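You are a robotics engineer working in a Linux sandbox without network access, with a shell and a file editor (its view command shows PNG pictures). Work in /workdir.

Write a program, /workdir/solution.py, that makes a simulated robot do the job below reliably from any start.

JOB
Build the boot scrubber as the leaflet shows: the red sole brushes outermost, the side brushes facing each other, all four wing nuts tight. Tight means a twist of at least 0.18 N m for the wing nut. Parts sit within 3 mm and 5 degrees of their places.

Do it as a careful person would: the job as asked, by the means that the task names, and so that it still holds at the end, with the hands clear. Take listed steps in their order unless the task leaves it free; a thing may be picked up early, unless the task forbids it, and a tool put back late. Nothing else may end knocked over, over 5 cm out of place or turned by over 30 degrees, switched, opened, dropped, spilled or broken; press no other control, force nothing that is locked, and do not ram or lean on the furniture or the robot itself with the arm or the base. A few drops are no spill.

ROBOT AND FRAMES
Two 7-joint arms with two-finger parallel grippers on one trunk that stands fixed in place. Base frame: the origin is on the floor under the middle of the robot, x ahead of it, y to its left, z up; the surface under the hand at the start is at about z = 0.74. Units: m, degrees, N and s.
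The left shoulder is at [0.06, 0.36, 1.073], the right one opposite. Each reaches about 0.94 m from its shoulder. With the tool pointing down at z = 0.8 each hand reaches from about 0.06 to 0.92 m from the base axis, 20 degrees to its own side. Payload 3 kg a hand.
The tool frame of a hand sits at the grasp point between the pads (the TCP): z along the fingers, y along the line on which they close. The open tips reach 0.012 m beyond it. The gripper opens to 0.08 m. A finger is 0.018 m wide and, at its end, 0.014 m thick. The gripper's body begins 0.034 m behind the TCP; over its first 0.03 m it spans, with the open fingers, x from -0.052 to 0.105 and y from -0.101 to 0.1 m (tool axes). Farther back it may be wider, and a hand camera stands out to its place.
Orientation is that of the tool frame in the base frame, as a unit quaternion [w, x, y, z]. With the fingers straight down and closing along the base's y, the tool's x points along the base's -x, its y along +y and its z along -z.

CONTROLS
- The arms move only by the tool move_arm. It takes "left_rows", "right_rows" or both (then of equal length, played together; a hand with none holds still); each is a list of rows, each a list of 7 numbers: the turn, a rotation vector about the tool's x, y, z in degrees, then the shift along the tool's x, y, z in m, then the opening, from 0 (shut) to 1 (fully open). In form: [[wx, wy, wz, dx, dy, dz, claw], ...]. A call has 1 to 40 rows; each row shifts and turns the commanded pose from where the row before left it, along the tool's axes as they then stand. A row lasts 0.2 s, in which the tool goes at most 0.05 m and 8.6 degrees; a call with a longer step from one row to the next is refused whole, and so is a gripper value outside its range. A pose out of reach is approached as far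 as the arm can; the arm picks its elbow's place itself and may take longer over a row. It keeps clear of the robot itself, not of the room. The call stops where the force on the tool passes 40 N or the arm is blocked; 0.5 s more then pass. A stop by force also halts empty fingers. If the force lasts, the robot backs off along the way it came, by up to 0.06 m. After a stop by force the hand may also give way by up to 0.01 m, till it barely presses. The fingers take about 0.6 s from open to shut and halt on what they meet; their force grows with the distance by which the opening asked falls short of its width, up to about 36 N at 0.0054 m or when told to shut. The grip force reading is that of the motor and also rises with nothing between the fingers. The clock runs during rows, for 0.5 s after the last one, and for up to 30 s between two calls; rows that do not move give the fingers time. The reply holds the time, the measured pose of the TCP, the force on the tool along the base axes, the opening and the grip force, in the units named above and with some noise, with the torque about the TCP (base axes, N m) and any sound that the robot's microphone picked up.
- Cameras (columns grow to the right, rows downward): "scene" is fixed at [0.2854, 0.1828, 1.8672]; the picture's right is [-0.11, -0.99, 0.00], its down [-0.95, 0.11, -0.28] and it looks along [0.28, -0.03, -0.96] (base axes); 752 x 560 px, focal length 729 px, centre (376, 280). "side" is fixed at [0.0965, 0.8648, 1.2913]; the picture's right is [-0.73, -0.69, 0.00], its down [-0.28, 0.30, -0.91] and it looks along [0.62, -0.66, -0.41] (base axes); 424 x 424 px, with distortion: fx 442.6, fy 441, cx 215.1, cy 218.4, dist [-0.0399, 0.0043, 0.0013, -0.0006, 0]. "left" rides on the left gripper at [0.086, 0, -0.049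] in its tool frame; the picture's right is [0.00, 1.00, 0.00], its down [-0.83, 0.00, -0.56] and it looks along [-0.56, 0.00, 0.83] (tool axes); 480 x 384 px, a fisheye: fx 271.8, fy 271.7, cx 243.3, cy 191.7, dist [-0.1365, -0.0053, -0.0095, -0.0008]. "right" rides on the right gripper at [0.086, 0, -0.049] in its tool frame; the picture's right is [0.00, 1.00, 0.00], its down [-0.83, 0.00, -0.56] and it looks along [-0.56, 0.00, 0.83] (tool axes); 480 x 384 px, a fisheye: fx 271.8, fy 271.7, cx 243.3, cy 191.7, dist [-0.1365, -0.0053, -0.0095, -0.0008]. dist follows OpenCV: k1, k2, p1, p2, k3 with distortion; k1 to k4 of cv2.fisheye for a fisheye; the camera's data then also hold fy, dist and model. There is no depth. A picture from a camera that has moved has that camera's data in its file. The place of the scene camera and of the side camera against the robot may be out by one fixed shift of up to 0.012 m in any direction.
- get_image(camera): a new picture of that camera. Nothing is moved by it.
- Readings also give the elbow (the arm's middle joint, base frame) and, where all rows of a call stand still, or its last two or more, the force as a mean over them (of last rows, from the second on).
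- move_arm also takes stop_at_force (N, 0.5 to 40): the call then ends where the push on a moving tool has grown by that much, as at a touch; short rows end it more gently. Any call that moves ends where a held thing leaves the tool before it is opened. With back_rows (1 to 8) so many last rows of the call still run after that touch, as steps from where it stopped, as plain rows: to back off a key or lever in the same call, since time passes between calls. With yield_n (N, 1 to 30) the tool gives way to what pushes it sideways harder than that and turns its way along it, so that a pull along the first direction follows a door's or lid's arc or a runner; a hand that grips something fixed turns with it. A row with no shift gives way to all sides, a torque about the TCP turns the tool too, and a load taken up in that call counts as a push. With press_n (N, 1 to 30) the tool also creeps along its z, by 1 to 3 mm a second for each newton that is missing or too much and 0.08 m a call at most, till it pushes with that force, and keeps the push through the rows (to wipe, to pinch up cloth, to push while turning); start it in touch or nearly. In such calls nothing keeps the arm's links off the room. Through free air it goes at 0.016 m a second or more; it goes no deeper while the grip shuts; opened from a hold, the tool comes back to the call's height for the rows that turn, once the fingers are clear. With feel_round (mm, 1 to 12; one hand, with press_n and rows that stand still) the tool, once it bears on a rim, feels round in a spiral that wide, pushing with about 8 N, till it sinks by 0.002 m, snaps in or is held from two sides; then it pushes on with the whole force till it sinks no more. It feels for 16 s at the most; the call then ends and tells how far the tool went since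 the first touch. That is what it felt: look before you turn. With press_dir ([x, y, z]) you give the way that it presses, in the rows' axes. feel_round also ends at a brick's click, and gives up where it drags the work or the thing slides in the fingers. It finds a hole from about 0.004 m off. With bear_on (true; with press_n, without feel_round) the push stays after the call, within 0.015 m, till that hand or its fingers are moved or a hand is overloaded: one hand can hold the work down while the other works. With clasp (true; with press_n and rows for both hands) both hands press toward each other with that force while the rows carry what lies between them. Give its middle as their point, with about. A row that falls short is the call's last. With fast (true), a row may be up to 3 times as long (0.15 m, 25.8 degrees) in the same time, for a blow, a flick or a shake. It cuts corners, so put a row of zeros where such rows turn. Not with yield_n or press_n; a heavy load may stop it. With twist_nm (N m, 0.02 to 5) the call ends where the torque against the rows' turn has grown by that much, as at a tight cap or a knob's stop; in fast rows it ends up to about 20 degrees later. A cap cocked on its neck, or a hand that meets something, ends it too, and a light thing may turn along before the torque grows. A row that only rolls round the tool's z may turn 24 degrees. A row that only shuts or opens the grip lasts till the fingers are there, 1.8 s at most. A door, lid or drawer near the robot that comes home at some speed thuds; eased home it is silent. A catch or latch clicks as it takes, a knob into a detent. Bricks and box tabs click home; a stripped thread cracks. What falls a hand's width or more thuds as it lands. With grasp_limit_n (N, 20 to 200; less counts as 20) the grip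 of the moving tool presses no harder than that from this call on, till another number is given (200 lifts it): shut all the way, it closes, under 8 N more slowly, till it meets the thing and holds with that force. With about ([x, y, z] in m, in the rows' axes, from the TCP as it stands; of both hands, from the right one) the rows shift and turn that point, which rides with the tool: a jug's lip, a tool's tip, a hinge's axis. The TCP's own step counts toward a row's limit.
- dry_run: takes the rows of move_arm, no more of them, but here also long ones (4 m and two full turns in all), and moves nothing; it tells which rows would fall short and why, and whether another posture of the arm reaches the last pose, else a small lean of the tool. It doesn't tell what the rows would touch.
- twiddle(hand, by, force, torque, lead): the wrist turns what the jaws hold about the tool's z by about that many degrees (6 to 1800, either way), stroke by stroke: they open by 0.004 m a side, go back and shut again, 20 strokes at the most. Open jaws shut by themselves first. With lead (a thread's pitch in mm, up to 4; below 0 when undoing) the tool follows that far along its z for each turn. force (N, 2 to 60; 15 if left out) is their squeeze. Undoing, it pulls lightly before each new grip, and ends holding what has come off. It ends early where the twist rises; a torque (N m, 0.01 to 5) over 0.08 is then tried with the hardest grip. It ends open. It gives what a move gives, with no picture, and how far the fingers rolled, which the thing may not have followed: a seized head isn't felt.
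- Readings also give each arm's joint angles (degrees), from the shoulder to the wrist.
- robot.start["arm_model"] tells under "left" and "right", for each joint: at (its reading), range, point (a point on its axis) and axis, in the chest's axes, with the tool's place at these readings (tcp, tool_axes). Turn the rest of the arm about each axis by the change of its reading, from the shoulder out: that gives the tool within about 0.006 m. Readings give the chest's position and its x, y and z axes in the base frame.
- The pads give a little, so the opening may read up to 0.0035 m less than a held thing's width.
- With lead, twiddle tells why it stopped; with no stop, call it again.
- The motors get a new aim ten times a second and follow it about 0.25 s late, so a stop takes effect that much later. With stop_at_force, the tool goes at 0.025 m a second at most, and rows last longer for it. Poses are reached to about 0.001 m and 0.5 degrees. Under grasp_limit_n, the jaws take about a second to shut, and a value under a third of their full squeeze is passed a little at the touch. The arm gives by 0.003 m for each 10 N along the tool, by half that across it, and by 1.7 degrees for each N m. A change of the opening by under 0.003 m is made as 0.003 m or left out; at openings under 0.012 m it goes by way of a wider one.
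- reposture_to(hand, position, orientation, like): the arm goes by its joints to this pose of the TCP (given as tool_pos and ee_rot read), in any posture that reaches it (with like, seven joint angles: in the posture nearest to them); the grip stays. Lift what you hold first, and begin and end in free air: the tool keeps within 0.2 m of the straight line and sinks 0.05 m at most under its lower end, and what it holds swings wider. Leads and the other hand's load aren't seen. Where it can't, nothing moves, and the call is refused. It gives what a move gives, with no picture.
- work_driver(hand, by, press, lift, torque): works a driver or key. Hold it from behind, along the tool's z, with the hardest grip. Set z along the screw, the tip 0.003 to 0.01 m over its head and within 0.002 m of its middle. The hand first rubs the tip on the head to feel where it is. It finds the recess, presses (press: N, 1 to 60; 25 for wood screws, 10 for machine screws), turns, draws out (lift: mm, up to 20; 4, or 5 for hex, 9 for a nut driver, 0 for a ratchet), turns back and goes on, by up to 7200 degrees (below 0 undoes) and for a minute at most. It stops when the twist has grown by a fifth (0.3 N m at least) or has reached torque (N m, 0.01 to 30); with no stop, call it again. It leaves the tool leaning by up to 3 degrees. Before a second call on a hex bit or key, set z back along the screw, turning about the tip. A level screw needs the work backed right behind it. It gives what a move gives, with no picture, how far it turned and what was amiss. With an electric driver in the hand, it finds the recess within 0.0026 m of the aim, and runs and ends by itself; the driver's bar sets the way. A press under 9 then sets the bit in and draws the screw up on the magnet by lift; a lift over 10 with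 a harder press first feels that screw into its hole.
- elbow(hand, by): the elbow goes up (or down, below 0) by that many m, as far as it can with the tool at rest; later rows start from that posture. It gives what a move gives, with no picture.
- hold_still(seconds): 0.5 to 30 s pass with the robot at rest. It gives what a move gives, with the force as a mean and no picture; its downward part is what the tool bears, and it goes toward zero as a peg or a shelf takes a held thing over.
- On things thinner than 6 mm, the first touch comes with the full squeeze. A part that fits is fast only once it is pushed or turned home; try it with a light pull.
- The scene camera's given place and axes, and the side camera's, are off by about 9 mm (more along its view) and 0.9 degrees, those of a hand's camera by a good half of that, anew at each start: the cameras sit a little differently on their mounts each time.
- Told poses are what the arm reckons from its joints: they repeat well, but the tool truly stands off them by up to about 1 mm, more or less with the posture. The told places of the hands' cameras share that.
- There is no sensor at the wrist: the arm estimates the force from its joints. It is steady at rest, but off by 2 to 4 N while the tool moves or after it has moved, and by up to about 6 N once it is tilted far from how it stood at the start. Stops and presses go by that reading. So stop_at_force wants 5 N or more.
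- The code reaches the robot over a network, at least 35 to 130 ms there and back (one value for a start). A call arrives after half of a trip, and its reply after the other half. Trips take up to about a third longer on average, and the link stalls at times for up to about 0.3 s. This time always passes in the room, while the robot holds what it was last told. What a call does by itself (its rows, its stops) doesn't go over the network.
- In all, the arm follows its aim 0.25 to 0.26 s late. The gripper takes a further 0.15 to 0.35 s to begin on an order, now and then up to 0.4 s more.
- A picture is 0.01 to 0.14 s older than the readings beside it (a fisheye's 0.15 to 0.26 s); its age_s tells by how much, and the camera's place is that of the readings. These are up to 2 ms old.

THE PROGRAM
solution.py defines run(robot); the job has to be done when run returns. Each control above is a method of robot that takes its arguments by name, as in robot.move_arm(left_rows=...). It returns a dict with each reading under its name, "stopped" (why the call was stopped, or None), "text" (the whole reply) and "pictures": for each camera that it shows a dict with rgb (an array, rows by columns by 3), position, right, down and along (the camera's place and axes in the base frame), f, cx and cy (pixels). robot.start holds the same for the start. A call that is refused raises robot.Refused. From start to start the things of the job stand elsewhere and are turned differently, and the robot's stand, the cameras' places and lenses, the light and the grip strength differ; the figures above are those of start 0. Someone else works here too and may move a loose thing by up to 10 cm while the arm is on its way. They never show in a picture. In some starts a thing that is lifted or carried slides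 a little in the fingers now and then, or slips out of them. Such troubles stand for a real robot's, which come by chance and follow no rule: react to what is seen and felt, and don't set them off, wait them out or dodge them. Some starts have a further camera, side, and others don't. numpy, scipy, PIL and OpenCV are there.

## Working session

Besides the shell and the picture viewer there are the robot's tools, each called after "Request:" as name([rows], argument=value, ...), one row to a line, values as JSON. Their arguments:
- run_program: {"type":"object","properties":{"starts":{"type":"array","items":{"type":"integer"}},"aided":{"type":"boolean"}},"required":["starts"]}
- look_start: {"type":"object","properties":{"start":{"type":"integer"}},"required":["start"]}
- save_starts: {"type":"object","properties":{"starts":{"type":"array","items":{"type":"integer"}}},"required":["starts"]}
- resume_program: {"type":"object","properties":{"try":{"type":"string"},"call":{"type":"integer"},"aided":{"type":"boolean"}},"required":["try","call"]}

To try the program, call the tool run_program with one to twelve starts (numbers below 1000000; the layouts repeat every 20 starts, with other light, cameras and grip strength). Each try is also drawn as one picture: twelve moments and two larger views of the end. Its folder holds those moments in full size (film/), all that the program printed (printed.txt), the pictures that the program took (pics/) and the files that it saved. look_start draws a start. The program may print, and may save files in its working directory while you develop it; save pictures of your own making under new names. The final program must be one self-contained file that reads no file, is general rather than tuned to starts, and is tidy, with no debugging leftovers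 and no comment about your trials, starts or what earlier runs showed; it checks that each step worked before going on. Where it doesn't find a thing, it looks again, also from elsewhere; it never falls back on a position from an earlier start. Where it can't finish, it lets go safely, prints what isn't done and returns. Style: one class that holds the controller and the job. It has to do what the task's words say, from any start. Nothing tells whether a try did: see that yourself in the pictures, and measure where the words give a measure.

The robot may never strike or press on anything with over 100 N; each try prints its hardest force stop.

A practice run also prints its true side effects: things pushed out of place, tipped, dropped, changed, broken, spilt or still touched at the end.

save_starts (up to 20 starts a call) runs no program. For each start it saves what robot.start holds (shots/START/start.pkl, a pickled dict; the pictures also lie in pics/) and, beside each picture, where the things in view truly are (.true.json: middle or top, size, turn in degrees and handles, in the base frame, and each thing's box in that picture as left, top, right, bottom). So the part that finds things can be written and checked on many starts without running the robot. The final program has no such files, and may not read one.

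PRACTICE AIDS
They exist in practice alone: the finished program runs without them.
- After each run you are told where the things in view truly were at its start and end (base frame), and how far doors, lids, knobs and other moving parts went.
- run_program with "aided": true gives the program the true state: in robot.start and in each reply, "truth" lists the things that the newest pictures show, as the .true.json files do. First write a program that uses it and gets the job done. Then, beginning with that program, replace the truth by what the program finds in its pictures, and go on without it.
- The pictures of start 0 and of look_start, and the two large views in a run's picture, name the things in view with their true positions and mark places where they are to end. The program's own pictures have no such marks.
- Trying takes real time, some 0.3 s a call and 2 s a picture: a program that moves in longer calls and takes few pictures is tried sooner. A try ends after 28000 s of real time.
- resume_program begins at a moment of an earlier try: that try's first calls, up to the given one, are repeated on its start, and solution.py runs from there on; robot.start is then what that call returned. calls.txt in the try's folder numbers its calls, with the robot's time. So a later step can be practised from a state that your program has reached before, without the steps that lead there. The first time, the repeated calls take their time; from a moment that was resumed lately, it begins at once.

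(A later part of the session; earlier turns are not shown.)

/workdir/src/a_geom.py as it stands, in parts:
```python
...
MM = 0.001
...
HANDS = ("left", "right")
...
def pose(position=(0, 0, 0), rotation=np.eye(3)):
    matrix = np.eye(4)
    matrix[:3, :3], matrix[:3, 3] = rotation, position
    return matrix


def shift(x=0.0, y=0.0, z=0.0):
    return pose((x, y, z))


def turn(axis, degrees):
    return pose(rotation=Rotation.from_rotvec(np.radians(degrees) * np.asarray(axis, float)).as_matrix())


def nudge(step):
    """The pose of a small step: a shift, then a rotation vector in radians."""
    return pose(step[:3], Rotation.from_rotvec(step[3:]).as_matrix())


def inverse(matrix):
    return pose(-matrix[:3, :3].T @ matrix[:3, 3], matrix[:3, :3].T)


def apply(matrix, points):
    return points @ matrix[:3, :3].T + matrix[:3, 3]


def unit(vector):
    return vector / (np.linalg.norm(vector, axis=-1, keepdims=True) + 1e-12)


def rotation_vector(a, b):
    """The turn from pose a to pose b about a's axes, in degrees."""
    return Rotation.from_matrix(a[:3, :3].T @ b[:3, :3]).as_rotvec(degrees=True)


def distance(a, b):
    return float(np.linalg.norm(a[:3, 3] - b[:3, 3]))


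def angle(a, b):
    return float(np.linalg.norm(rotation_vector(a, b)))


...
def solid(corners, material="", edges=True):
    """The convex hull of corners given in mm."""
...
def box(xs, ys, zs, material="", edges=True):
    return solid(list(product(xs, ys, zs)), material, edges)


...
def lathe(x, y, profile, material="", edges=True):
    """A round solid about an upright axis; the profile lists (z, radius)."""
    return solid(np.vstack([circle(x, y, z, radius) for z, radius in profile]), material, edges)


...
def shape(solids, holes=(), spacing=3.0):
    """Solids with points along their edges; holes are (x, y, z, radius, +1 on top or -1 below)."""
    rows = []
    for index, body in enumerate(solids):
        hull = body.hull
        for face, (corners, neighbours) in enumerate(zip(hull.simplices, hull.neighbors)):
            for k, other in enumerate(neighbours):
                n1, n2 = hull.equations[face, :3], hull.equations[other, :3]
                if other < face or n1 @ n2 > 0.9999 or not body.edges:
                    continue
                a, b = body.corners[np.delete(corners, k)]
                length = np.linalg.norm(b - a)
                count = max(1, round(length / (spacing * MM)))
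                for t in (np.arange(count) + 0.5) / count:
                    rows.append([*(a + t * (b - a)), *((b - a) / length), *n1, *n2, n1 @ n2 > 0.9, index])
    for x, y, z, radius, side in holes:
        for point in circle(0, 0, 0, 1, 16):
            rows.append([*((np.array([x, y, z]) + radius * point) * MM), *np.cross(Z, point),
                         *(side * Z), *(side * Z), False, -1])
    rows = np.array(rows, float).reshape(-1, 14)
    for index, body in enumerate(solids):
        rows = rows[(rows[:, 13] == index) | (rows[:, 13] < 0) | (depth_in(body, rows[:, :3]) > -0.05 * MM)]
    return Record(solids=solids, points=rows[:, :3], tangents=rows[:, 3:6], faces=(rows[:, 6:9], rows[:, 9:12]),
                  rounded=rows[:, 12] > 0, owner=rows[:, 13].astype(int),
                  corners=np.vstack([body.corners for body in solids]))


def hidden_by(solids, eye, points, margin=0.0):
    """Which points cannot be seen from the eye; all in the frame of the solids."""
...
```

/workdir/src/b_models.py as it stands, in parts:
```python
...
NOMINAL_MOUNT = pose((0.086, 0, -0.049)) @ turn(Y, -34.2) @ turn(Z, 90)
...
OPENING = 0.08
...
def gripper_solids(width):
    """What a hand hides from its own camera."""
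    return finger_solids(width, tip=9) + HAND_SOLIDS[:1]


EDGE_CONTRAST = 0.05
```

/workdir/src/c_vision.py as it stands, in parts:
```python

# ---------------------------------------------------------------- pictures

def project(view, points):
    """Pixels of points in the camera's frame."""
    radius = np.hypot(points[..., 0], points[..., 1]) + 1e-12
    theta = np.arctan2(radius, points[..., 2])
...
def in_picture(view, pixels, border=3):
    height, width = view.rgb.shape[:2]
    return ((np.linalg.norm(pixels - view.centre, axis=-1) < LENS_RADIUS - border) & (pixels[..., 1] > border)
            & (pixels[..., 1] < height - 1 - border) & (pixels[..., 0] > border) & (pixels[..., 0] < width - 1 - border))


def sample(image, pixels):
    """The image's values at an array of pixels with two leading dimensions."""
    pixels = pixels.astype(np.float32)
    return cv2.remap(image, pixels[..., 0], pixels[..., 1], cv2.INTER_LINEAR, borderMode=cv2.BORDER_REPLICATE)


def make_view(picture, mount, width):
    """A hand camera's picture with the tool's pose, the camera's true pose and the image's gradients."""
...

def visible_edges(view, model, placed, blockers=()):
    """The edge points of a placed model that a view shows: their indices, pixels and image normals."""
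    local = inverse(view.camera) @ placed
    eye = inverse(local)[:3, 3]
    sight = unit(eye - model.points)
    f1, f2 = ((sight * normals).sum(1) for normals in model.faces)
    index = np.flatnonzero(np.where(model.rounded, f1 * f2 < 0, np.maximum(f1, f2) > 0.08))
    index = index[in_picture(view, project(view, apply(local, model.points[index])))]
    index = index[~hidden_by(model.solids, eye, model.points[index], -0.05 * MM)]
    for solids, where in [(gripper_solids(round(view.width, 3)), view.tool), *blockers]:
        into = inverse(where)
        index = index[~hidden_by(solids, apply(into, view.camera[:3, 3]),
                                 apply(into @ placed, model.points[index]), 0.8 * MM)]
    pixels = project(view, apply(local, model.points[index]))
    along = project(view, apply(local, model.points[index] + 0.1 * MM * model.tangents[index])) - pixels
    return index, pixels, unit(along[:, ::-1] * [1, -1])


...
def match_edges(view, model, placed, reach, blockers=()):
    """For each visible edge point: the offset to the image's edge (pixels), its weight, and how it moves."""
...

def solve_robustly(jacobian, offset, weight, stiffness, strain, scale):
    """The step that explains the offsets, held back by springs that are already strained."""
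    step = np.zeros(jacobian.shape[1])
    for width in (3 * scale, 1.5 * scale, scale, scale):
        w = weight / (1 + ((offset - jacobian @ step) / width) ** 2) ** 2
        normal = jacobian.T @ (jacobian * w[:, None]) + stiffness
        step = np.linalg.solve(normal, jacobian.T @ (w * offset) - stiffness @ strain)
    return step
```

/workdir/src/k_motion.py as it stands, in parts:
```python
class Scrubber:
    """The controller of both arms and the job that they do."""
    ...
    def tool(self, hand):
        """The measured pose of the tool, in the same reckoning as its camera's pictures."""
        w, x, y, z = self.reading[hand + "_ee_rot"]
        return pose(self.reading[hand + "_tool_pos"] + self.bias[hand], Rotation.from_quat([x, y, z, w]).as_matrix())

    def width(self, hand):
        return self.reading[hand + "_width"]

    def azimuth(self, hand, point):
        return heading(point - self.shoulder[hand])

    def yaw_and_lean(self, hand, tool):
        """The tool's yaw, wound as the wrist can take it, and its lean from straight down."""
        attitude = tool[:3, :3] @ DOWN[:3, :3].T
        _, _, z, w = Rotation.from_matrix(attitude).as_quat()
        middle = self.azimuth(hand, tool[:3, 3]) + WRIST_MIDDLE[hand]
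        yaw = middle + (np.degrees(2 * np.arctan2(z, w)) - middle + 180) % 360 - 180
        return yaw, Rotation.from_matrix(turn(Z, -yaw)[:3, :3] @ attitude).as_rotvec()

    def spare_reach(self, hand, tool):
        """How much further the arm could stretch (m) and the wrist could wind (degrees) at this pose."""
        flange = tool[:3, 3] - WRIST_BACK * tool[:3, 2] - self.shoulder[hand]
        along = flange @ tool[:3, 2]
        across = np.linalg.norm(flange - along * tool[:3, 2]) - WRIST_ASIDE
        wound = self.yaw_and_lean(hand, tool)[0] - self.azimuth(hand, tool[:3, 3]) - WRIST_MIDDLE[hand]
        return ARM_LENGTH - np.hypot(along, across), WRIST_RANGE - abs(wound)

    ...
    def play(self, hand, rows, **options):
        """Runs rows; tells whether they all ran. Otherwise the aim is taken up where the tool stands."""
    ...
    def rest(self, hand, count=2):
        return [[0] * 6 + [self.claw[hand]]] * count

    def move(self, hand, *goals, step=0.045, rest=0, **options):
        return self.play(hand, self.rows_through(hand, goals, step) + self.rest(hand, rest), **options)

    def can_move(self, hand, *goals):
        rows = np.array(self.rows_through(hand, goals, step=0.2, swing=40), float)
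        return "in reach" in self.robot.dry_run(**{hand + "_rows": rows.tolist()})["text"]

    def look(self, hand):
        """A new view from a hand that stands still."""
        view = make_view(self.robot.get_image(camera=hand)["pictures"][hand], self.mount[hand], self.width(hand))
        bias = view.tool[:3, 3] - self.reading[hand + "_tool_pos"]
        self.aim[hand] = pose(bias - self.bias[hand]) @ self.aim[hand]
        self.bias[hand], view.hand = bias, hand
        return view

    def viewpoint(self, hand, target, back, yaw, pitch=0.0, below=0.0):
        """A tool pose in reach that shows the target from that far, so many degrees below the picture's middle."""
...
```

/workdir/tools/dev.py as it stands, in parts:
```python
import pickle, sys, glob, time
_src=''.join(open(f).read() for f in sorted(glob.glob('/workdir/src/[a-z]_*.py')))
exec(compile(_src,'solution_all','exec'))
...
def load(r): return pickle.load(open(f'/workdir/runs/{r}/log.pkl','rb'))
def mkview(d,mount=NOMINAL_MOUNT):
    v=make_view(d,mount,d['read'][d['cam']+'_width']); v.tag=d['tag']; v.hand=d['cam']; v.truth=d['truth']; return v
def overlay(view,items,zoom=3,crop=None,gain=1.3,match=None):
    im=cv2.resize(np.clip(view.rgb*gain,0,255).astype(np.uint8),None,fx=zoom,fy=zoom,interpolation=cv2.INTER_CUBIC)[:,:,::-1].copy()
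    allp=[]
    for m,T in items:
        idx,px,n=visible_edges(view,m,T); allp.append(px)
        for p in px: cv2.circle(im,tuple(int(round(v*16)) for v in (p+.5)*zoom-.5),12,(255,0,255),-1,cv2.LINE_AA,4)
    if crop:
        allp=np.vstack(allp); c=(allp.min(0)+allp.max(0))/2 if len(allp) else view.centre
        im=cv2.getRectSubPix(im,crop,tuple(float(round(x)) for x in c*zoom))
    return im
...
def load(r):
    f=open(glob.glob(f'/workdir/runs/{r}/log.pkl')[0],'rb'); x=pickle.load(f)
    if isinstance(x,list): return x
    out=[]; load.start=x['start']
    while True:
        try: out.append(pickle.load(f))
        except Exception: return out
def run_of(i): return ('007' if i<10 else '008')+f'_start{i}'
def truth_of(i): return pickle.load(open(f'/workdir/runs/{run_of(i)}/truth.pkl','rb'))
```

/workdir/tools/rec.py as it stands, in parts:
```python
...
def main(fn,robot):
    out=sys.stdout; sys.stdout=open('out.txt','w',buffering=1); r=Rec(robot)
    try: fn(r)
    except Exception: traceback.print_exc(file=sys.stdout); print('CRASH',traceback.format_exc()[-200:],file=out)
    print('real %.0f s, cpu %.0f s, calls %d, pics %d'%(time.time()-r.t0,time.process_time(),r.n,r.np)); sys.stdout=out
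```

View /workdir/v/a.png

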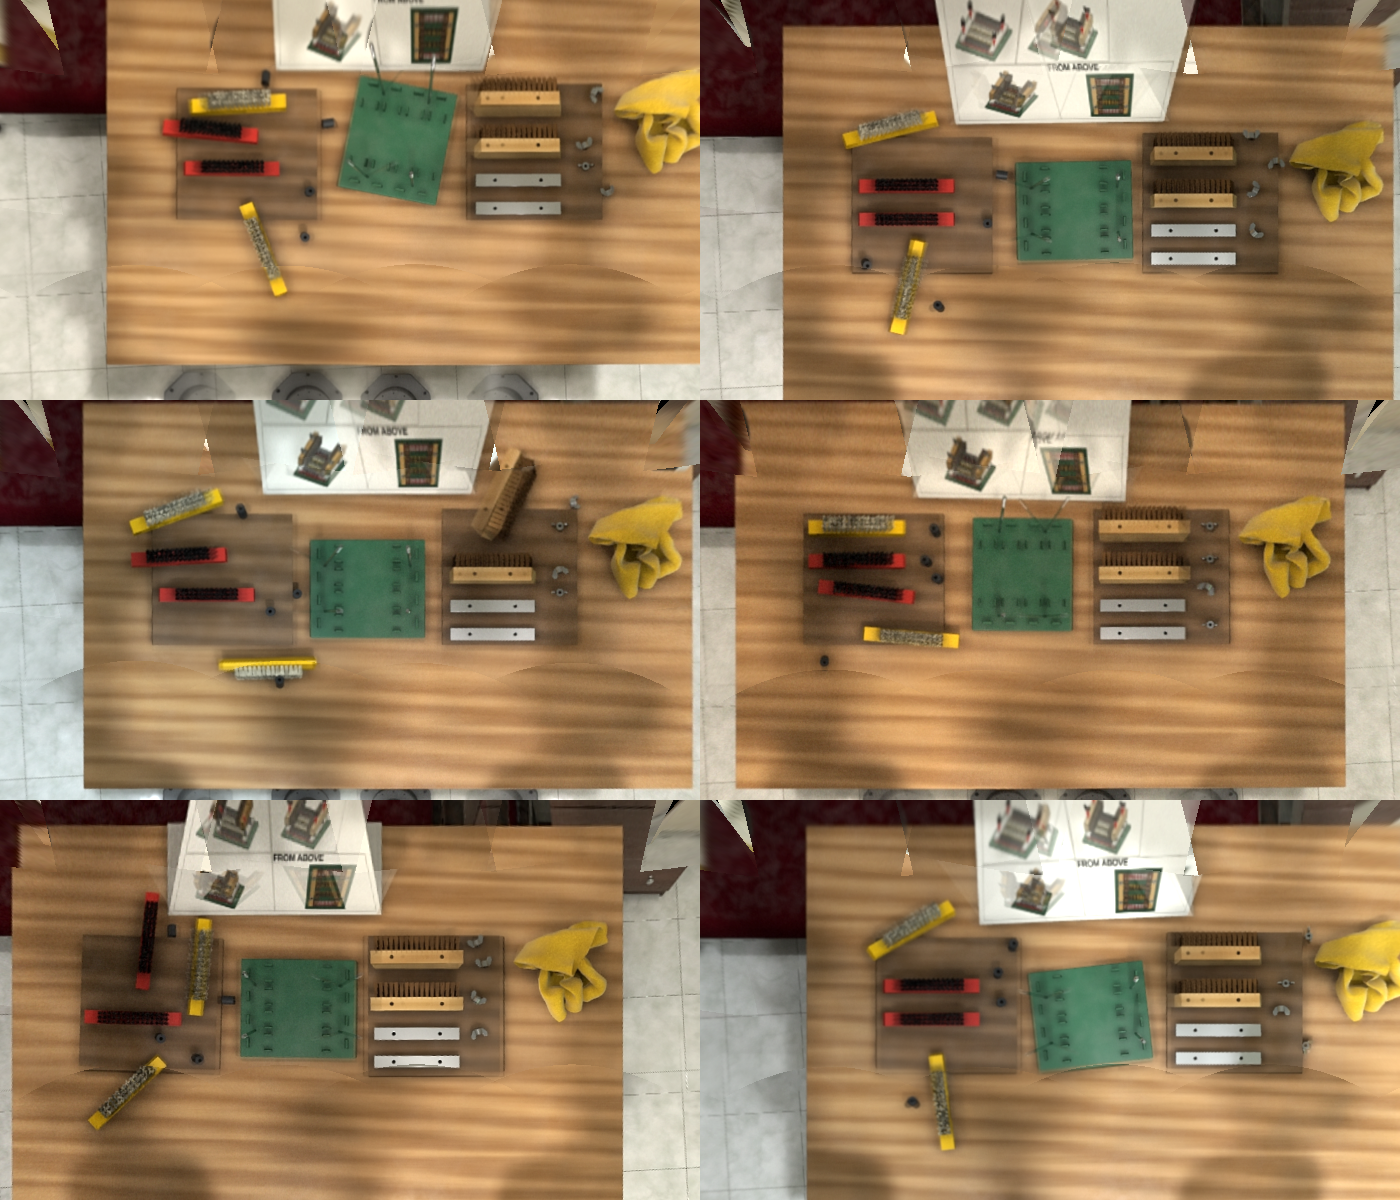

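```bash
cd /workdir; cat > tools/partfit.py <<'E'
from calfit import *
from scipy.spatial import cKDTree
segs,C=pickle.load(open('/workdir/v/cal2.pkl','rb'))
def sole(hx=95,hy=13,h=14,bx=66,by=12,top=32): return shape([box((-hx,hx),(-hy,hy),(0,h),'block'),box((-bx,bx),(-by,by),(h,top),'bristle',False)])
def bar(hx=85,hy=12,h=10,sx=46,r=3.75): return shape([box((-hx,hx),(-hy,hy),(0,h),'grey')],[(s*sx,0,z,r,u) for s in(1,-1) for z,u in((0,-1),(h,1))])
def side(hx=85,hy=12,h=36,sx=46,r=3.75): return shape([box((-hx,hx),(-hy,hy),(0,h),'block'),box((-79,79),(hy,40),(3,33),'bristle',False)],[(s*sx,0,z,r,u) for s in(1,-1) for z,u in((0,-1),(h,1))])
def spacer(R=8.75,h=22,r=3.75): return shape([lathe(0,0,[(0,R),(h,R)],'dark')],[(0,0,0,r,-1),(0,0,h,r,1)],spacing=2)
def nut(R=7,h=11.5,r=3,t=1.5,x1=9.5,z1=2,x2=17,z2=12,x3=15.5,z3=18,x4=9.5,z4=18.5,x5=6.5,z5=11,R2=7):
    W=((5,z1),(x1,z1),(x2,z2),(x3,z3),(13,19),(x4,z4),(x5,z5),(5,z5-2))
    return shape([lathe(0,0,[(0,R),(h,R2)],'metal')]+[solid([(s*x,y,z) for x,z in W for y in(t,-t)],'metal') for s in(1,-1)],[(0,0,0,r,-1),(0,0,h,r,1)],spacing=2)
B={'soft sole brush':(sole,0,(0,0,16)),'stiff sole brush':(sole,0,(0,0,16)),'clamp bar':(bar,90,(0,0,5)),'side brush':(side,-90,(0,14,18)),'spacer':(spacer,0,(0,0,11)),'wing nut':(nut,0,(0,0,9.5))}
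def truth_pose(t,tilt=None):
    f,dy,c=B[t['name']]
    return pose(t['centre'])@turn(Z,t['yaw'])@(tilt if tilt is not None else turn(X,t['tilt']))@turn(Z,dy)@shift(*(-np.array(c)*MM))
def views_of(s): return [mkview(d,C[(s,d['cam'])][0]) for d in load(run_of(s))]
def near(vs,T,n=5,maxd=.4):
    out=[]
    for v in vs:
        p=apply(inverse(v.camera),T[:3,3]); px=project(v,p)
        if in_picture(v,px,25) and px[1]<320 and np.linalg.norm(p)<maxd: out.append((np.linalg.norm(p),v))
    return [v for d,v in sorted(out,key=lambda x:x[0])[:n]]
if __name__=='__main__':
  import inspect
  G={}
  for s in range(0,20,int(sys.argv[1])):
    vs=views_of(s)
    for t in truth_of(s):
        if t['name'] in B and t['tilt'] in(0,90): T=truth_pose(t); G.setdefault(B[t['name']][0],[]).append(Record(T=T,T0=T,views=near(vs,T,4),t=t,s=s))
  for f,gs in G.items():
    par={k:float(p.default) for k,p in inspect.signature(f).parameters.items()}
    for it,reach in enumerate((3,2,1.5,1,1,1,1)):
        m=f(**par); names=list(par); dP=[]; ng=len(names)
        for k in names:
            m2=f(**{**par,k:par[k]+1e-3}); d,i=cKDTree(m2.points).query(m.points); x=(m2.points[i]-m.points)/1e-3; x[d>1e-5]=0; dP.append(x)
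        Hs=np.eye(ng)*1.; g_=np.zeros(ng); R=[]
        for c in gs:
            J=[];r=[];w=[]
            for v in c.views:
                e=match_edges(v,m,c.T,reach)
                if e is None: continue
                L=inverse(v.camera)@c.T; s=e.slope@L[:3,:3]; j=np.zeros((len(s),ng+6))
                for a,x in enumerate(dP): j[:,a]=(s*x[e.index]).sum(1)
                j[:,ng:ng+3]=s; j[:,ng+3:]=np.cross(m.points[e.index],s); J.append(j);r.append(e.offset);w.append(e.weight)
            c.K=np.zeros((6,ng))
            if not J: continue
            J=np.vstack(J);r=np.concatenate(r);w=np.concatenate(w); sc=max(.6,reach/2.5); K0=np.diag(1/np.array([.002]*3+[.03]*3)**2)
            d=inverse(c.T0)@c.T; strain=np.r_[d[:3,3],Rotation.from_matrix(d[:3,:3]).as_rotvec()]
            st=solve_robustly(J[:,ng:],r,w,K0,strain,sc); r=r-J[:,ng:]@st; c.T=c.T@nudge(st); W=w/(1+(r/sc)**2)**2
            H=J.T@(J*W[:,None]); g=J.T@(W*r); c.K=np.linalg.solve(H[ng:,ng:]+K0,H[ng:,:ng]); Hs+=H[:ng,:ng]-H[:ng,ng:]@c.K; g_+=g[:ng]-c.K.T@(g[ng:]-K0@(strain+st)); R.append(np.median(np.abs(r)))
        st=np.linalg.solve(Hs,g_)*(it>0)
        for a,k in enumerate(names): par[k]+=st[a]
        for c in gs: c.T=c.T@nudge(-c.K@st)
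    E=np.array([[*(c.T[:3,3]-c.T0[:3,3])*1e3,*rotation_vector(c.T0,c.T)] for c in gs]); F=np.array([(inverse(c.T0)@c.T)[:3,3]*1e3 for c in gs])
    print(f.__name__,len(gs),{k:round(float(v),2) for k,v in par.items()},np.mean(R).round(2),'\n  err',E.mean(0),E.std(0),F.mean(0),flush=True)
E
cd tools; time python3 partfit.py 2
cat > /tmp/a.py <<'E'
import sys; sys.path.insert(0,'/workdir/tools')
from dev import *
for s in range(20):
    print(s,[(t['name'][:6],t['centre'],t['yaw'],t['tilt'],t['foot_top_z']) for t in truth_of(s) if t['tilt'] not in (0,90) and 'soft' not in t['name'] or (t['tilt']>20 and 'soft' in t['name'])])
E
python3 /tmp/a.py | grep '(' 
```

```text
sole 28 {'hx': 95.02, 'hy': 13.18, 'h': 12.31, 'bx': 66.0, 'by': 12.0, 'top': 32.0} 0.27 
  err [0.32 0.17 0.23 0.52 0.07 0.13] [0.9  0.37 0.65 0.8  0.25 0.3 ] [-0.01  0.51  0.23]
bar 20 {'hx': 85.02, 'hy': 12.27, 'h': 9.56, 'sx': 45.99, 'r': 3.23} 0.23 
  err [ 0.01  0.11 -1.26 -0.19 -0.    0.04] [0.64 0.68 0.49 1.26 0.15 0.09] [ 0.14 -0.17 -1.26]
side 19 {'hx': 85.02, 'hy': 12.19, 'h': 35.8, 'sx': 46.0, 'r': 3.39} 0.21 
  err [ 0.42  0.17 -1.31  0.25  0.12  0.08] [0.46 0.65 0.42 0.18 0.1  0.13] [-0.17  0.43 -1.31]
spacer 40 {'R': 8.83, 'h': 21.82, 'r': 3.15} 0.27 
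  err [ 0.36  0.16 -1.3  -0.02  0.06 -0.01] [0.69 0.45 0.58 0.24 0.27 0.13] [-0.07 -0.27 -1.  ]
nut 29 {'R': 7.18, 'h': 11.49, 'r': 2.88, 't': 1.59, 'x1': 10.3, 'z1': 1.99, 'x2': 16.95, 'z2': 11.47, 'x3': 15.97, 'z3': 17.66, 'x4': 8.93, 'z4': 17.86, 'x5': 6.5, 'z5': 11.22, 'R2': 7.56} 0.48 
  err [-0.03 -0.04 -1.11  0.6  -0.06 -0.08] [0.58 0.51 0.58 0.52 0.47 0.68] [ 0.08 -0.39 -0.72]
0 [('soft s', [0.867, 0.469, 0.753], -98.0, 93, [0.739, 0.767])]
8 [('soft s', [0.516, 0.165, 0.753], -89.0, 93, [0.739, 0.767]), ('side b', [0.851, -0.317, 0.766], -112.0, 5, [0.74, 0.792])]
16 [('wing n', [0.556, -0.515, 0.748], -31.0, 137, [0.736, 0.76])]
real	0m9.908s
user	0m9.178s
sys	0m0.743s
```

```bash
cd /workdir; cp -r src /workdir/tools/src_old; sed -i "s#/workdir/src/#/workdir/tools/src_old/#" tools/dev.py; cp tools/dev.py tools/dev_old.py; sed -i "s#/workdir/tools/src_old/#/workdir/src/#" tools/dev.py; sed -i 's/^from dev import/from dev_old import/' tools/calfit.py tools/shapefit.py
python3 - <<'E'
s=open('/workdir/src/b_models.py').read()
s=s.replace('''EDGE_CONTRAST = 0.05
''','''def finger_lines(count=10):
    """Points and tangents along the clear edges of both open fingers."""
    ends = np.array([(8.7, 49.1, 7.5, 8.8, 49.2, -4.0), (9.7, 40.2, 9.8, 9.7, 48.1, 10.0), (8.8, 54.2, 6.2, 8.8, 54.3, -3.8),
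                     (9.7, 56.9, -8.0, 10.1, 65.1, -21.0), (7.0, 47.6, -5.0, -7.0, 48.2, -4.3),
                     (-8.2, 42.1, -4.4, -8.1, 47.7, -4.6), (-9.3, 50.2, -9.0, -9.5, 55.4, -18.4)]).reshape(-1, 2, 3) * MM
    rows = [(*(a + t * (b - a)), *unit(b - a)) for a, b in np.vstack([ends, ends * [1, -1, 1]])
            for t in (np.arange(count) + 0.5) / count]
    return np.hsplit(np.array(rows), 2)


# ---------------------------------------------------------------- the parts, each as it stands in the scrubber

STUDS = [(x, y) for x in (85, -85) for y in (46, -46)]
STUD_TOP = 110 * MM
WING = ((5, 2), (10, 2), (17, 11.5), (16, 17.7), (13, 19), (9, 18), (6.5, 11.3), (5, 9))


def bores(xs, radius, height):
    return [(x, 0, z, radius, side) for x in xs for z, side in ((0, -1), (height, 1))]


def sole_brush(block, bristles):
    return shape([box((-95, 95), (-13, 13), (0, 14), block), box((-66, 66), (-12, 12), (14, 32), bristles, False)])


SHAPES = {
    "base": shape([box((-114.6, 114.6), (-99.6, 99.6), (1, 10.9), "green")]
                  + [lathe(x, y, [(90.9, 2.9), (108.2, 2.9)]) for x, y in STUDS]
                  + [lathe(x, y, [(10.9, 3), (90.9, 3)], edges=False) for x, y in STUDS]),
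    "yellow sole brush": sole_brush("yellow", "pale"),
    "red sole brush": sole_brush("red", "black"),
    "clamp bar": shape([box((-85, 85), (-12.2, 12.2), (0, 10), "grey")], bores((46, -46), 3.3, 10)),
    "spacer": shape([lathe(0, 0, [(0, 8.8), (22, 8.8)], "dark")], bores((0,), 3.2, 22), spacing=2),
    "side brush": shape([box((-85, 85), (-12.2, 12.2), (0, 36), "tan"), box((-79, 79), (12.2, 40), (3, 33), "brown", False)],
                        bores((46, -46), 3.4, 36)),
    "wing nut": shape([lathe(0, 0, [(0, 7.1), (11.5, 7.1)], "steel")]
                      + [solid([(s * x, y, z) for x, z in WING for y in (1.5, -1.5)], "steel") for s in (1, -1)],
                      bores((0,), 2.9, 11.5), spacing=2),
}
''')
open('/workdir/src/b_models.py','w').write(s)
s=open('/workdir/src/c_vision.py').read()
a=s.index('def visible_edges'); b=s.index('def solve_robustly')
s=s[:a]+'''def unhidden(view, points, blockers=()):
    """Which points of the base frame lie in the picture, clear of the hand and of the blockers."""
    seen = in_picture(view, project(view, apply(inverse(view.camera), points)))
    for solids, where in [(gripper_solids(round(view.width, 3)), view.tool), *blockers]:
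        into = inverse(where)
        seen[seen] = ~hidden_by(solids, apply(into, view.camera[:3, 3]), apply(into, points[seen]), 0.8 * MM)
    return seen


def visible_edges(view, model, placed, blockers=()):
    """The points and tangents, in the camera's frame, of those edges of a placed model that a view shows."""
    local = inverse(view.camera) @ placed
    eye = inverse(local)[:3, 3]
    sight = unit(eye - model.points)
    f1, f2 = ((sight * normals).sum(1) for normals in model.faces)
    index = np.flatnonzero(np.where(model.rounded, f1 * f2 < 0, np.maximum(f1, f2) > 0.08))
    index = index[unhidden(view, apply(placed, model.points[index]), blockers)]
    index = index[~hidden_by(model.solids, eye, model.points[index], -0.05 * MM)]
    return apply(local, model.points[index]), model.tangents[index] @ local[:3, :3].T


def pixels_and_normals(view, points, tangents):
    pixels = project(view, points)
    along = project(view, points + 0.1 * MM * tangents) - pixels
    return pixels, unit(along[:, ::-1] * [1, -1])


def edge_strength(view, pixels, normals):
    """The contrast across an edge at pixels (points by places by 2), less half of that along it."""
    gx, gy = (sample(g, pixels) for g in view.gradient)
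    nx, ny = normals[:, 0, None, None], normals[:, 1, None, None]
    across = np.linalg.norm(gx * nx + gy * ny, axis=-1)
    return np.maximum(across - 0.5 * np.linalg.norm(gx * ny - gy * nx, axis=-1), 0)


def match_edges(view, points, tangents, reach):
    """For each edge point: the offset to the image's edge (pixels), its weight, and its slope with the point."""
    pixels, normals = pixels_and_normals(view, points, tangents)
    offsets = np.arange(-2 * reach - 1, 2 * reach + 1.1, 0.5)
    strength = edge_strength(view, pixels[:, None] + offsets[:, None] * normals[:, None], normals)
    before, here, after = strength[:, :-2], strength[:, 1:-1], strength[:, 2:]
    merit = here / (here + EDGE_CONTRAST) * np.exp(-0.5 * (offsets[1:-1] / reach) ** 2) * (here > before) * (here >= after)
    best = (np.arange(len(points)), merit.argmax(1))
    fine = 0.25 * (after[best] - before[best]) / np.maximum(2 * here[best] - before[best] - after[best], 1e-9)
    weight = here[best] ** 2 / (here[best] ** 2 + EDGE_CONTRAST ** 2) * (merit[best] > 0)
    slope = np.column_stack([((project(view, points + 1e-5 * axis) - pixels) * normals).sum(1) / 1e-5 for axis in np.eye(3)])
    return offsets[1:-1][best[1]] + np.clip(fine, -0.25, 0.25), weight, slope


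def edge_equations(view, points, tangents, reach, pivot):
    """Rows of offset, weight, slopes with a step of the thing about the pivot, and slopes with one of the camera."""
    if len(points) == 0:
        return np.zeros((0, 14))
    offset, weight, slope = match_edges(view, points, tangents, reach)
    outside = slope @ view.camera[:3, :3].T
    return np.column_stack([offset, weight, outside, np.cross(apply(view.camera, points) - pivot, outside),
                            -slope, np.cross(slope, points)])


'''+s[b:]+'''

def springs(shifts, turns):
    """The stiffness that lets a pose give by so many mm and degrees along and about the axes."""
    return np.diag(np.concatenate([np.multiply(shifts, MM), np.radians(turns)]) ** -2.0)


def stepped(placed, step, pivot):
    return pose(pivot) @ nudge(step) @ pose(-pivot) @ placed


def refine(views, model, placed, stiffness, reaches=(3, 2, 1), blockers=()):
    """The pose near the given one at which the model's edges lie on those in the views."""
    strain = np.zeros(6)
    for reach in reaches:
        pivot = apply(placed, model.middle)
        rows = np.vstack([edge_equations(view, *visible_edges(view, model, placed, blockers), reach, pivot) for view in views])
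        step = solve_robustly(rows[:, 2:8], rows[:, 0], rows[:, 1], stiffness, strain, max(0.6, reach / 2.5))
        placed, strain = stepped(placed, step, pivot), strain + step
    return placed


def mount_from_fingers(view):
    """A first guess at the camera's true place, from where its picture shows the open fingers."""
    points, tangents = finger_lines(5)
    points, tangents = apply(inverse(NOMINAL_MOUNT), points), tangents @ NOMINAL_MOUNT[:3, :3]
    across = np.arange(-12, 12.1, 0.8)
    shifts = np.array(list(product(across, across, np.arange(-24, 24.1, 1.5)))) * MM
    normals = pixels_and_normals(view, points, tangents)[1]
    merit = np.concatenate([np.sqrt(edge_strength(view, project(view, points[:, None] - part), normals)).mean(0)
                            for part in np.array_split(shifts, 8)])
    return NOMINAL_MOUNT @ pose(shifts[merit.argmax()])


def calibrate(views, fingers, mount, base):
    """The camera's mount and the base's pose that fit both the views of the base and the view of the fingers."""
    stiffness = np.diag(np.concatenate([np.diag(springs((20, 20, 0.5), (0.05, 0.05, 10))), np.diag(springs([5] * 3, [0.5] * 3))]))
    strain = np.zeros(12)
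    for reach in (6, 4, 3, 2, 1.5, 1, 1):
        rows = []
        for view in views:
            view.camera = view.tool @ mount
            rows.append(edge_equations(view, *visible_edges(view, SHAPES["base"], base), reach, base[:3, 3]))
        points, tangents = finger_lines()
        own = edge_equations(fingers, apply(inverse(mount), points), tangents @ mount[:3, :3], min(reach, 2), base[:3, 3])
        rows = np.vstack([*rows, own * np.repeat([1, 3, 0, 1], [1, 1, 6, 6])])
        step = solve_robustly(rows[:, 2:], rows[:, 0], rows[:, 1], stiffness, strain, max(0.6, reach / 2.5))
        base, mount, strain = stepped(base, step[:6], base[:3, 3]), mount @ nudge(step[6:]), strain + step
    return mount, base
'''
s=s.replace('''# ---------------------------------------------------------------- pictures
''','''# ---------------------------------------------------------------- pictures

EDGE_CONTRAST = 0.05

''')
open('/workdir/src/c_vision.py','w').write(s)
s=open('/workdir/src/a_geom.py').read()
s=s.replace('''    return Record(solids=solids, points''','''    corners = np.vstack([body.corners for body in solids])
    return Record(solids=solids, points''').replace('''corners=np.vstack([body.corners for body in solids]))''','''corners=corners, middle=(corners.min(0) + corners.max(0)) / 2)''')
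open('/workdir/src/a_geom.py','w').write(s)
s=open('/workdir/src/k_motion.py').read()
s=s.replace('''    def can_move(''','''    def settle(self, hand, goal, tolerance=0.25 * MM, tries=4):
        """Takes out what the arm is still off from a goal that it has just moved to."""
        for _ in range(tries):
            self.aim[hand] = self.tool(hand)
            if distance(self.aim[hand], goal) < tolerance and angle(self.aim[hand], goal) < 0.15:
                break
            self.move(hand, goal, rest=1)
        self.aim[hand] = self.tool(hand)

    def set_claw(self, hand, width, **options):
        self.claw[hand] = float(np.clip(width / OPENING, 0, 1))
        self.play(hand, self.rest(hand, 1), **options)

    def can_move(''')
open('/workdir/src/k_motion.py','w').write(s)
s=open('/workdir/tools/dev.py').read()
s=s.replace("idx,px,n=visible_edges(view,m,T);","px=project(view,visible_edges(view,m,T)[0]);")
s+='''
KIND={'scrubber base':('base',0,(0,0,55)),'soft sole brush':('yellow sole brush',0,(0,0,16)),'stiff sole brush':('red sole brush',0,(0,0,16)),'clamp bar':('clamp bar',90,(0,0,5)),'side brush':('side brush',-90,(0,14,18)),'spacer':('spacer',0,(0,0,11)),'wing nut':('wing nut',0,(0,0,9.5))}
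def truth_pose(t,tilt=None):
    f,dy,c=KIND[t['name']]
    return pose(t['centre'])@turn(Z,t['yaw'])@(tilt if tilt is not None else turn(X,t['tilt']))@turn(Z,dy)@shift(*(-np.array(c)*MM))
def show(T): return f"{T[:3,3]*1000} rv {Rotation.from_matrix(T[:3,:3]).as_rotvec(degrees=True)}"
'''
open('/workdir/tools/dev.py','w').write(s)
E
cat > /tmp/a.py <<'E'
import sys; sys.path.insert(0,'/workdir/tools')
from dev import *
segs,C=pickle.load(open('/workdir/v/cal2.pkl','rb'))
E={4:[],6:[],8:[]}
for s in range(20):
    L=load(run_of(s)); T=truth_pose(truth_of(s)[0])
    for h in HANDS:
        D=[d for d in L if d['cam']==h]
        for n in E:
            f=mkview(dict(D[0],rgb=np.mean([d['rgb'] for d in D[:n]],0))); M=mount_from_fingers(f)
            M,B=calibrate([mkview(d) for d in D[:n]],f,M,shift(.003,-.002)@T@turn(Z,1))
            x=inverse(C[(s,h)][0])@M; E[n].append([*x[:3,3]*1e3,*rotation_vector(np.eye(4),x),*(B[:3,3]-C[(s,h)][1][:3,3])*1e3])
for n in E: e=np.array(E[n]); print(n,e.mean(0),e.std(0),np.abs(e).max(0),sep='\n  ')
E
time python3 /tmp/a.py
```

```text
4
  [ 0.19  0.06  0.05  0.03 -0.09  0.01  0.02 -0.69 -0.12]
  [0.26 0.18 0.5  0.13 0.08 0.05 0.8  0.68 0.37]
  [1.37 0.64 3.07 0.48 0.27 0.14 2.84 2.75 1.31]
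6
  [ 0.08  0.05  0.07  0.03 -0.03  0.    0.02 -0.2  -0.14]
  [0.34 0.11 0.47 0.07 0.08 0.04 0.55 0.51 0.21]
  [2.12 0.63 2.97 0.28 0.35 0.1  3.06 2.67 1.01]
8
  [ 0.06 -0.01 -0.03  0.01 -0.01  0.01 -0.01 -0.04 -0.05]
  [0.29 0.17 0.35 0.05 0.05 0.03 0.05 0.08 0.25]
  [1.8  1.08 2.21 0.29 0.3  0.07 0.3  0.37 1.43]
real	1m9.027s
user	1m4.569s
sys	0m5.124s
```

```bash
cd /workdir; cat > solution.py <<'E'
import sys; sys.path.insert(0,'/workdir/tools')
from dev import *
import rec
Scrubber.init_job=lambda s:None
def job(r):
    s=Scrubber(r); TT=r.start['truth']; tb=[t for t in TT if t['name']=='scrubber base'][0]; B=truth_pose(tb)
    mode={664:'twiddle',627:'strokes',625:'bar',671:'left',696:'touch',676:'strokes2'}[round(tb['centre'][0]*1000)]
    h,g=('left',1) if mode=='left' else ('right',-1)
    park={'left':pose([.36,.42,1.05])@DOWN,'right':pose([.36,-.42,1.05])@DOWN}
    for k in park: s.move(k,park[k])
    seen=list(TT); V=[]
    def shot(T,tag):
        r.tag=tag; s.move(h,T,rest=2); v=s.look(h)
        for t in r.truth:
            if not any(o['name']==t['name'] and o['centre']==t['centre'] for o in seen): seen.append(t)
        return v
    b=B[:3,3]+[0,0,.02]; az=s.azimuth(h,b)
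    for x,y in ((.70,.44),(.70,.13),(.42,.13)): V.append(shot(pose([x,g*y,1.02])@turn(Y,8)@DOWN,'survey'))
    for yaw in (0,g*75,-g*40,-g*115): V.append(shot(s.viewpoint(h,b,.24,az+yaw,0,-3),'calib'))
    if mode=='touch':
        for yaw,p,back in ((0,50,.27),(0,-25,.3),(g*70,45,.27),(-g*70,45,.27),(-g*70,-20,.3),(0,30,.4)): V.append(shot(s.viewpoint(h,b,back,az+yaw,p,-3),'pitch'))
    f=make_view(dict(position=[0,0,0],right=X,down=Y,along=Z,rgb=np.mean([v.rgb for v in V],0),dist=V[0].dist,f=V[0].focal[0],fy=V[0].focal[1],cx=V[0].centre[0],cy=V[0].centre[1]),NOMINAL_MOUNT,.08)
    s.mount[h],B=calibrate(V[:7],f,mount_from_fingers(f),B); print(mode,'mount',show(inverse(NOMINAL_MOUNT)@s.mount[h]),'base',show(B))
    P=lambda *a:print(s.reading['clock'],*a,flush=True)
    def high(T,z=.92): return shift(z=max(0,z-T[2,3]))@T
    def goto(T,z=.92,**k): s.move(h,high(s.aim[h],z),high(T,z),T,**k)
    def near(name,p): return truth_pose(min([t for t in seen if t['name']==name and t['tilt']==0],key=lambda t:np.linalg.norm(np.array(t['centre'][:2])-p)))
    def rel(T): return (inverse(B)@T)[:3,3]*1000
    def facing(T): return max([T,T@turn(Z,180)],key=lambda x:s.spare_reach(h,x)[1]-.5*abs(s.yaw_and_lean(h,x)[0]-s.azimuth(h,x[:3,3])))
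    def pick(kind,T,G,w,back=.16):
        c=apply(T,SHAPES[kind].middle); a=s.azimuth(h,c); W=[]
        for yaw in (0,g*70):
            goto(s.viewpoint(h,c,back,a+yaw,0,-10),.88,rest=2); r.tag=kind; W.append(s.look(h))
        T=refine(W,SHAPES[kind],T,springs((3,3,2),(.5,.5,5))); P(kind,show(T))
        tool=facing(T@G); s.claw[h]=w/OPENING; goto(shift(z=.02)@tool,.88); s.move(h,tool,step=.01,rest=1); s.settle(h,tool); P('grasp err',show(inverse(tool)@s.tool(h)))
        held=inverse(s.tool(h))@T; s.set_claw(h,0); P('width',s.width(h),s.reading[h+'_grasp_force']); s.move(h,shift(z=.02)@tool,step=.01); s.move(h,high(tool,.9),rest=2)
        held[1,3]=0
        return inhand(kind,held)
    def inhand(kind,held):
        r.tag='held '+kind; v=s.look(h); v.camera=s.mount[h]; v.tool=np.eye(4)
        h2=refine([v],SHAPES[kind],held,springs((2,.3,2),(.3,3,.3))); P('held',show(held),'->',show(h2)); return held
    def touch(T,depth,force=6):
        s.move(h,shift(z=-depth)@T,step=.002,stop_at_force=force); return s.tool(h)
    def relook(tool):
        nonlocal B
        W=[]
        for T in (s.viewpoint(h,b,.24,az,0,-3),s.viewpoint(h,b,.24,az+g*75,0,-3)): goto(T,rest=2); r.tag='base'; W.append(s.look(h))
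        B2=refine(W,SHAPES['base'],B,springs((3,3,1),(.1,.1,2))); P('base moved',show(inverse(B)@B2)); B=B2
    studs=sorted(STUDS,key=lambda p:np.linalg.norm(apply(B,np.array([*p,0])*MM)-s.shoulder[h]))
    if mode=='touch':
        M2,B2=calibrate(V,f,s.mount[h],B); print('with pitch',show(inverse(s.mount[h])@M2),show(B2))
        s.claw[h]=0
        for name,p,top in (('plate',(0,0),12),('stud',studs[0],110),('stud2',studs[1],110),('table',None,0),('mat',0,9)):
            c=np.array([.45,-.1,TABLE]) if p is None else np.array([.56,-.345,TABLE]) if p==0 else apply(B,np.array([*p,0])*MM)
            T=pose([c[0],c[1],TABLE+(top+12+8)*MM])@turn(Z,s.azimuth(h,c))@DOWN@shift(y=.007); goto(T,rest=1); t=touch(T,.014); F0=s.reading[h+'_contact_force']
            s.play(h,s.rest(h,3)); P(name,'tip at',(s.tool(h)[2,3]-TABLE)*1000-12,'raw',(s.reading[h+'_tool_pos'][2]-TABLE)*1000-12,F0,s.reading[h+'_contact_force']); s.move(h,T,rest=3); P('   free',s.reading[h+'_contact_force'],show(inverse(T)@s.tool(h)))
        T=pose([.55,-.1,.9])@DOWN; goto(T,rest=1)
        for k in range(6):
            T=shift(*np.random.default_rng(k).uniform(-.03,.03,3))@T; s.move(h,T,rest=1); P('move',show(inverse(T)@s.tool(h)))
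            for i in range(3): s.aim[h]=s.tool(h); s.move(h,T,rest=1); P('    corr',show(inverse(T)@s.tool(h)))
            for i in range(3): T=shift(z=-.003)@T; s.aim[h]=s.tool(h); s.move(h,T,rest=1); P('    down',show(inverse(T)@s.tool(h)))
        return
    def thread(kind,held,place,height,depth,name):
        goal=B@place; tool=min([goal@turn(Z,a)@inverse(held) for a in ((0,180) if 'bar' in kind else (0,) if 'brush' in kind else range(0,360,10))],key=lambda x:abs(s.yaw_and_lean(h,x)[0]-s.azimuth(h,x[:3,3])))
        T=shift(z=height+.005)@tool; goto(shift(z=.015)@T); s.move(h,T,step=.008,rest=1); s.settle(h,T); P('above',show(inverse(T)@s.tool(h))); r.tag='above'; s.look(h)
        touch(T,.005+depth); P(name,'part at',rel(s.tool(h)@held),s.reading['stopped'],s.reading[h+'_contact_force']); r.tag='touch'; s.look(h)
        if s.reading['stopped'] and rel(s.tool(h)@held)[2]>place[2,3]*1000+height*1000-5 and 'nut' not in kind:
            s.play(h,s.rest(h,3),press_n=10,feel_round=3); P('feel',rel(s.tool(h)@held),s.reading['text'][:600]); s.look(h)
            touch(s.tool(h),depth-.003,10); P(name,'part at',rel(s.tool(h)@held),s.reading['stopped'],s.reading[h+'_contact_force'])
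    def drop(w):
        s.set_claw(h,w); P('let go',s.reading['text'][-300:]); s.move(h,high(s.aim[h]),rest=2); r.tag='after'; s.look(h); P([t for t in r.truth if abs(t['centre'][0]-b[0])<.12 and abs(t['centre'][1]-b[1])<.12]); s.claw[h]=1
    if mode in('twiddle','strokes','strokes2'):
        held=pick('wing nut',near('wing nut',[.6,-.37]),shift(z=.014)@DOWN,.03)
        thread('wing nut',held,shift(*np.array([*studs[0],94])*MM),.016,.01,'nut')
        z=lambda:rel(s.tool(h)@held)
        if mode=='twiddle':
            s.play(h,s.rest(h,3),press_n=6,feel_round=3); P('feel',z(),s.reading['text'])
            for k in range(3):
                s.reading=r.twiddle(hand=h,by=720,lead=1,torque=.3); P(z(),s.reading['text']); r.tag='tw'; s.look(h)
            s.aim[h]=s.tool(h); drop(.05)
        else:
            for k in range(14 if mode=='strokes' else 44):
                dz=.0005/8
                if k==0 or mode=='strokes': s.play(h,[[0,0,22.5,0,0,0,0]]*8,press_n=4,twist_nm=.3)
                else: s.play(h,[[0,0,22.5,0,0,dz,0]]*8,twist_nm=.3)
                P(k,z(),s.width(h),s.reading[h+'_contact_force'],s.reading[h+'_ft_torque'],s.reading['stopped'],{a:b for a,b in s.reading.items() if a not in r.start and a!='truth' and 'allow' not in a})
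                if s.reading['stopped']: break
                s.set_claw(h,.046)
                if k%4==0: r.tag='open'; s.look(h); P([t for t in r.truth if t['name']=='wing nut' and t['centre'][2]>.78])
                s.play(h,[[0,0,-22.5,0,0,0,s.claw[h]]]*8); s.set_claw(h,0)
            drop(.05)
    if mode=='bar':
        for kind,name,zz,gz,xs in (('clamp bar','clamp bar',26,.014,85),('clamp bar','clamp bar',26,.014,-85),('side brush','side brush',58,.03,85)):
            T=near(name,[.5,-.3]); seen[:]=[t for t in seen if t['name']!=name or distance(truth_pose(t),T)>.01]
            relook(None)
            G=shift(z=gz)@DOWN if 'bar' in kind else shift(y=.013,z=gz)@DOWN
            held=pick(kind,T,G,.045 if 'bar' in kind else .07,.2); 
            if 'side' in kind: held=inverse(G) if (held@G)[0,0]>0 else turn(Z,180)@inverse(G)
            thread(kind,held,shift(xs*MM,0,zz*MM)@turn(Z,90),(110-zz)*MM,.04,name); drop(.045 if 'bar' in kind else .07)
    if mode=='left':
        held=pick('red sole brush',near('stiff sole brush',[.5,.3]),shift(z=.015)@DOWN,.042,.2)
        thread('red sole brush',held,shift(0,.069,.012),.012,.016,'sole'); drop(.036)
        for k in range(3):
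            T=near('spacer',[.5,.3]); seen[:]=[t for t in seen if t['name']!='spacer' or distance(truth_pose(t),T)>.01]
            held=pick('spacer',pose(T[:3,3]),shift(z=.022)@DOWN,.035)
            thread('spacer',held,shift(*np.array([*studs[k],36])*MM),.074,.045,'spacer'); drop(.035)
def run(robot): rec.main(job,robot)
E
python3 -c "import solution"
```

```text
(no output)
```

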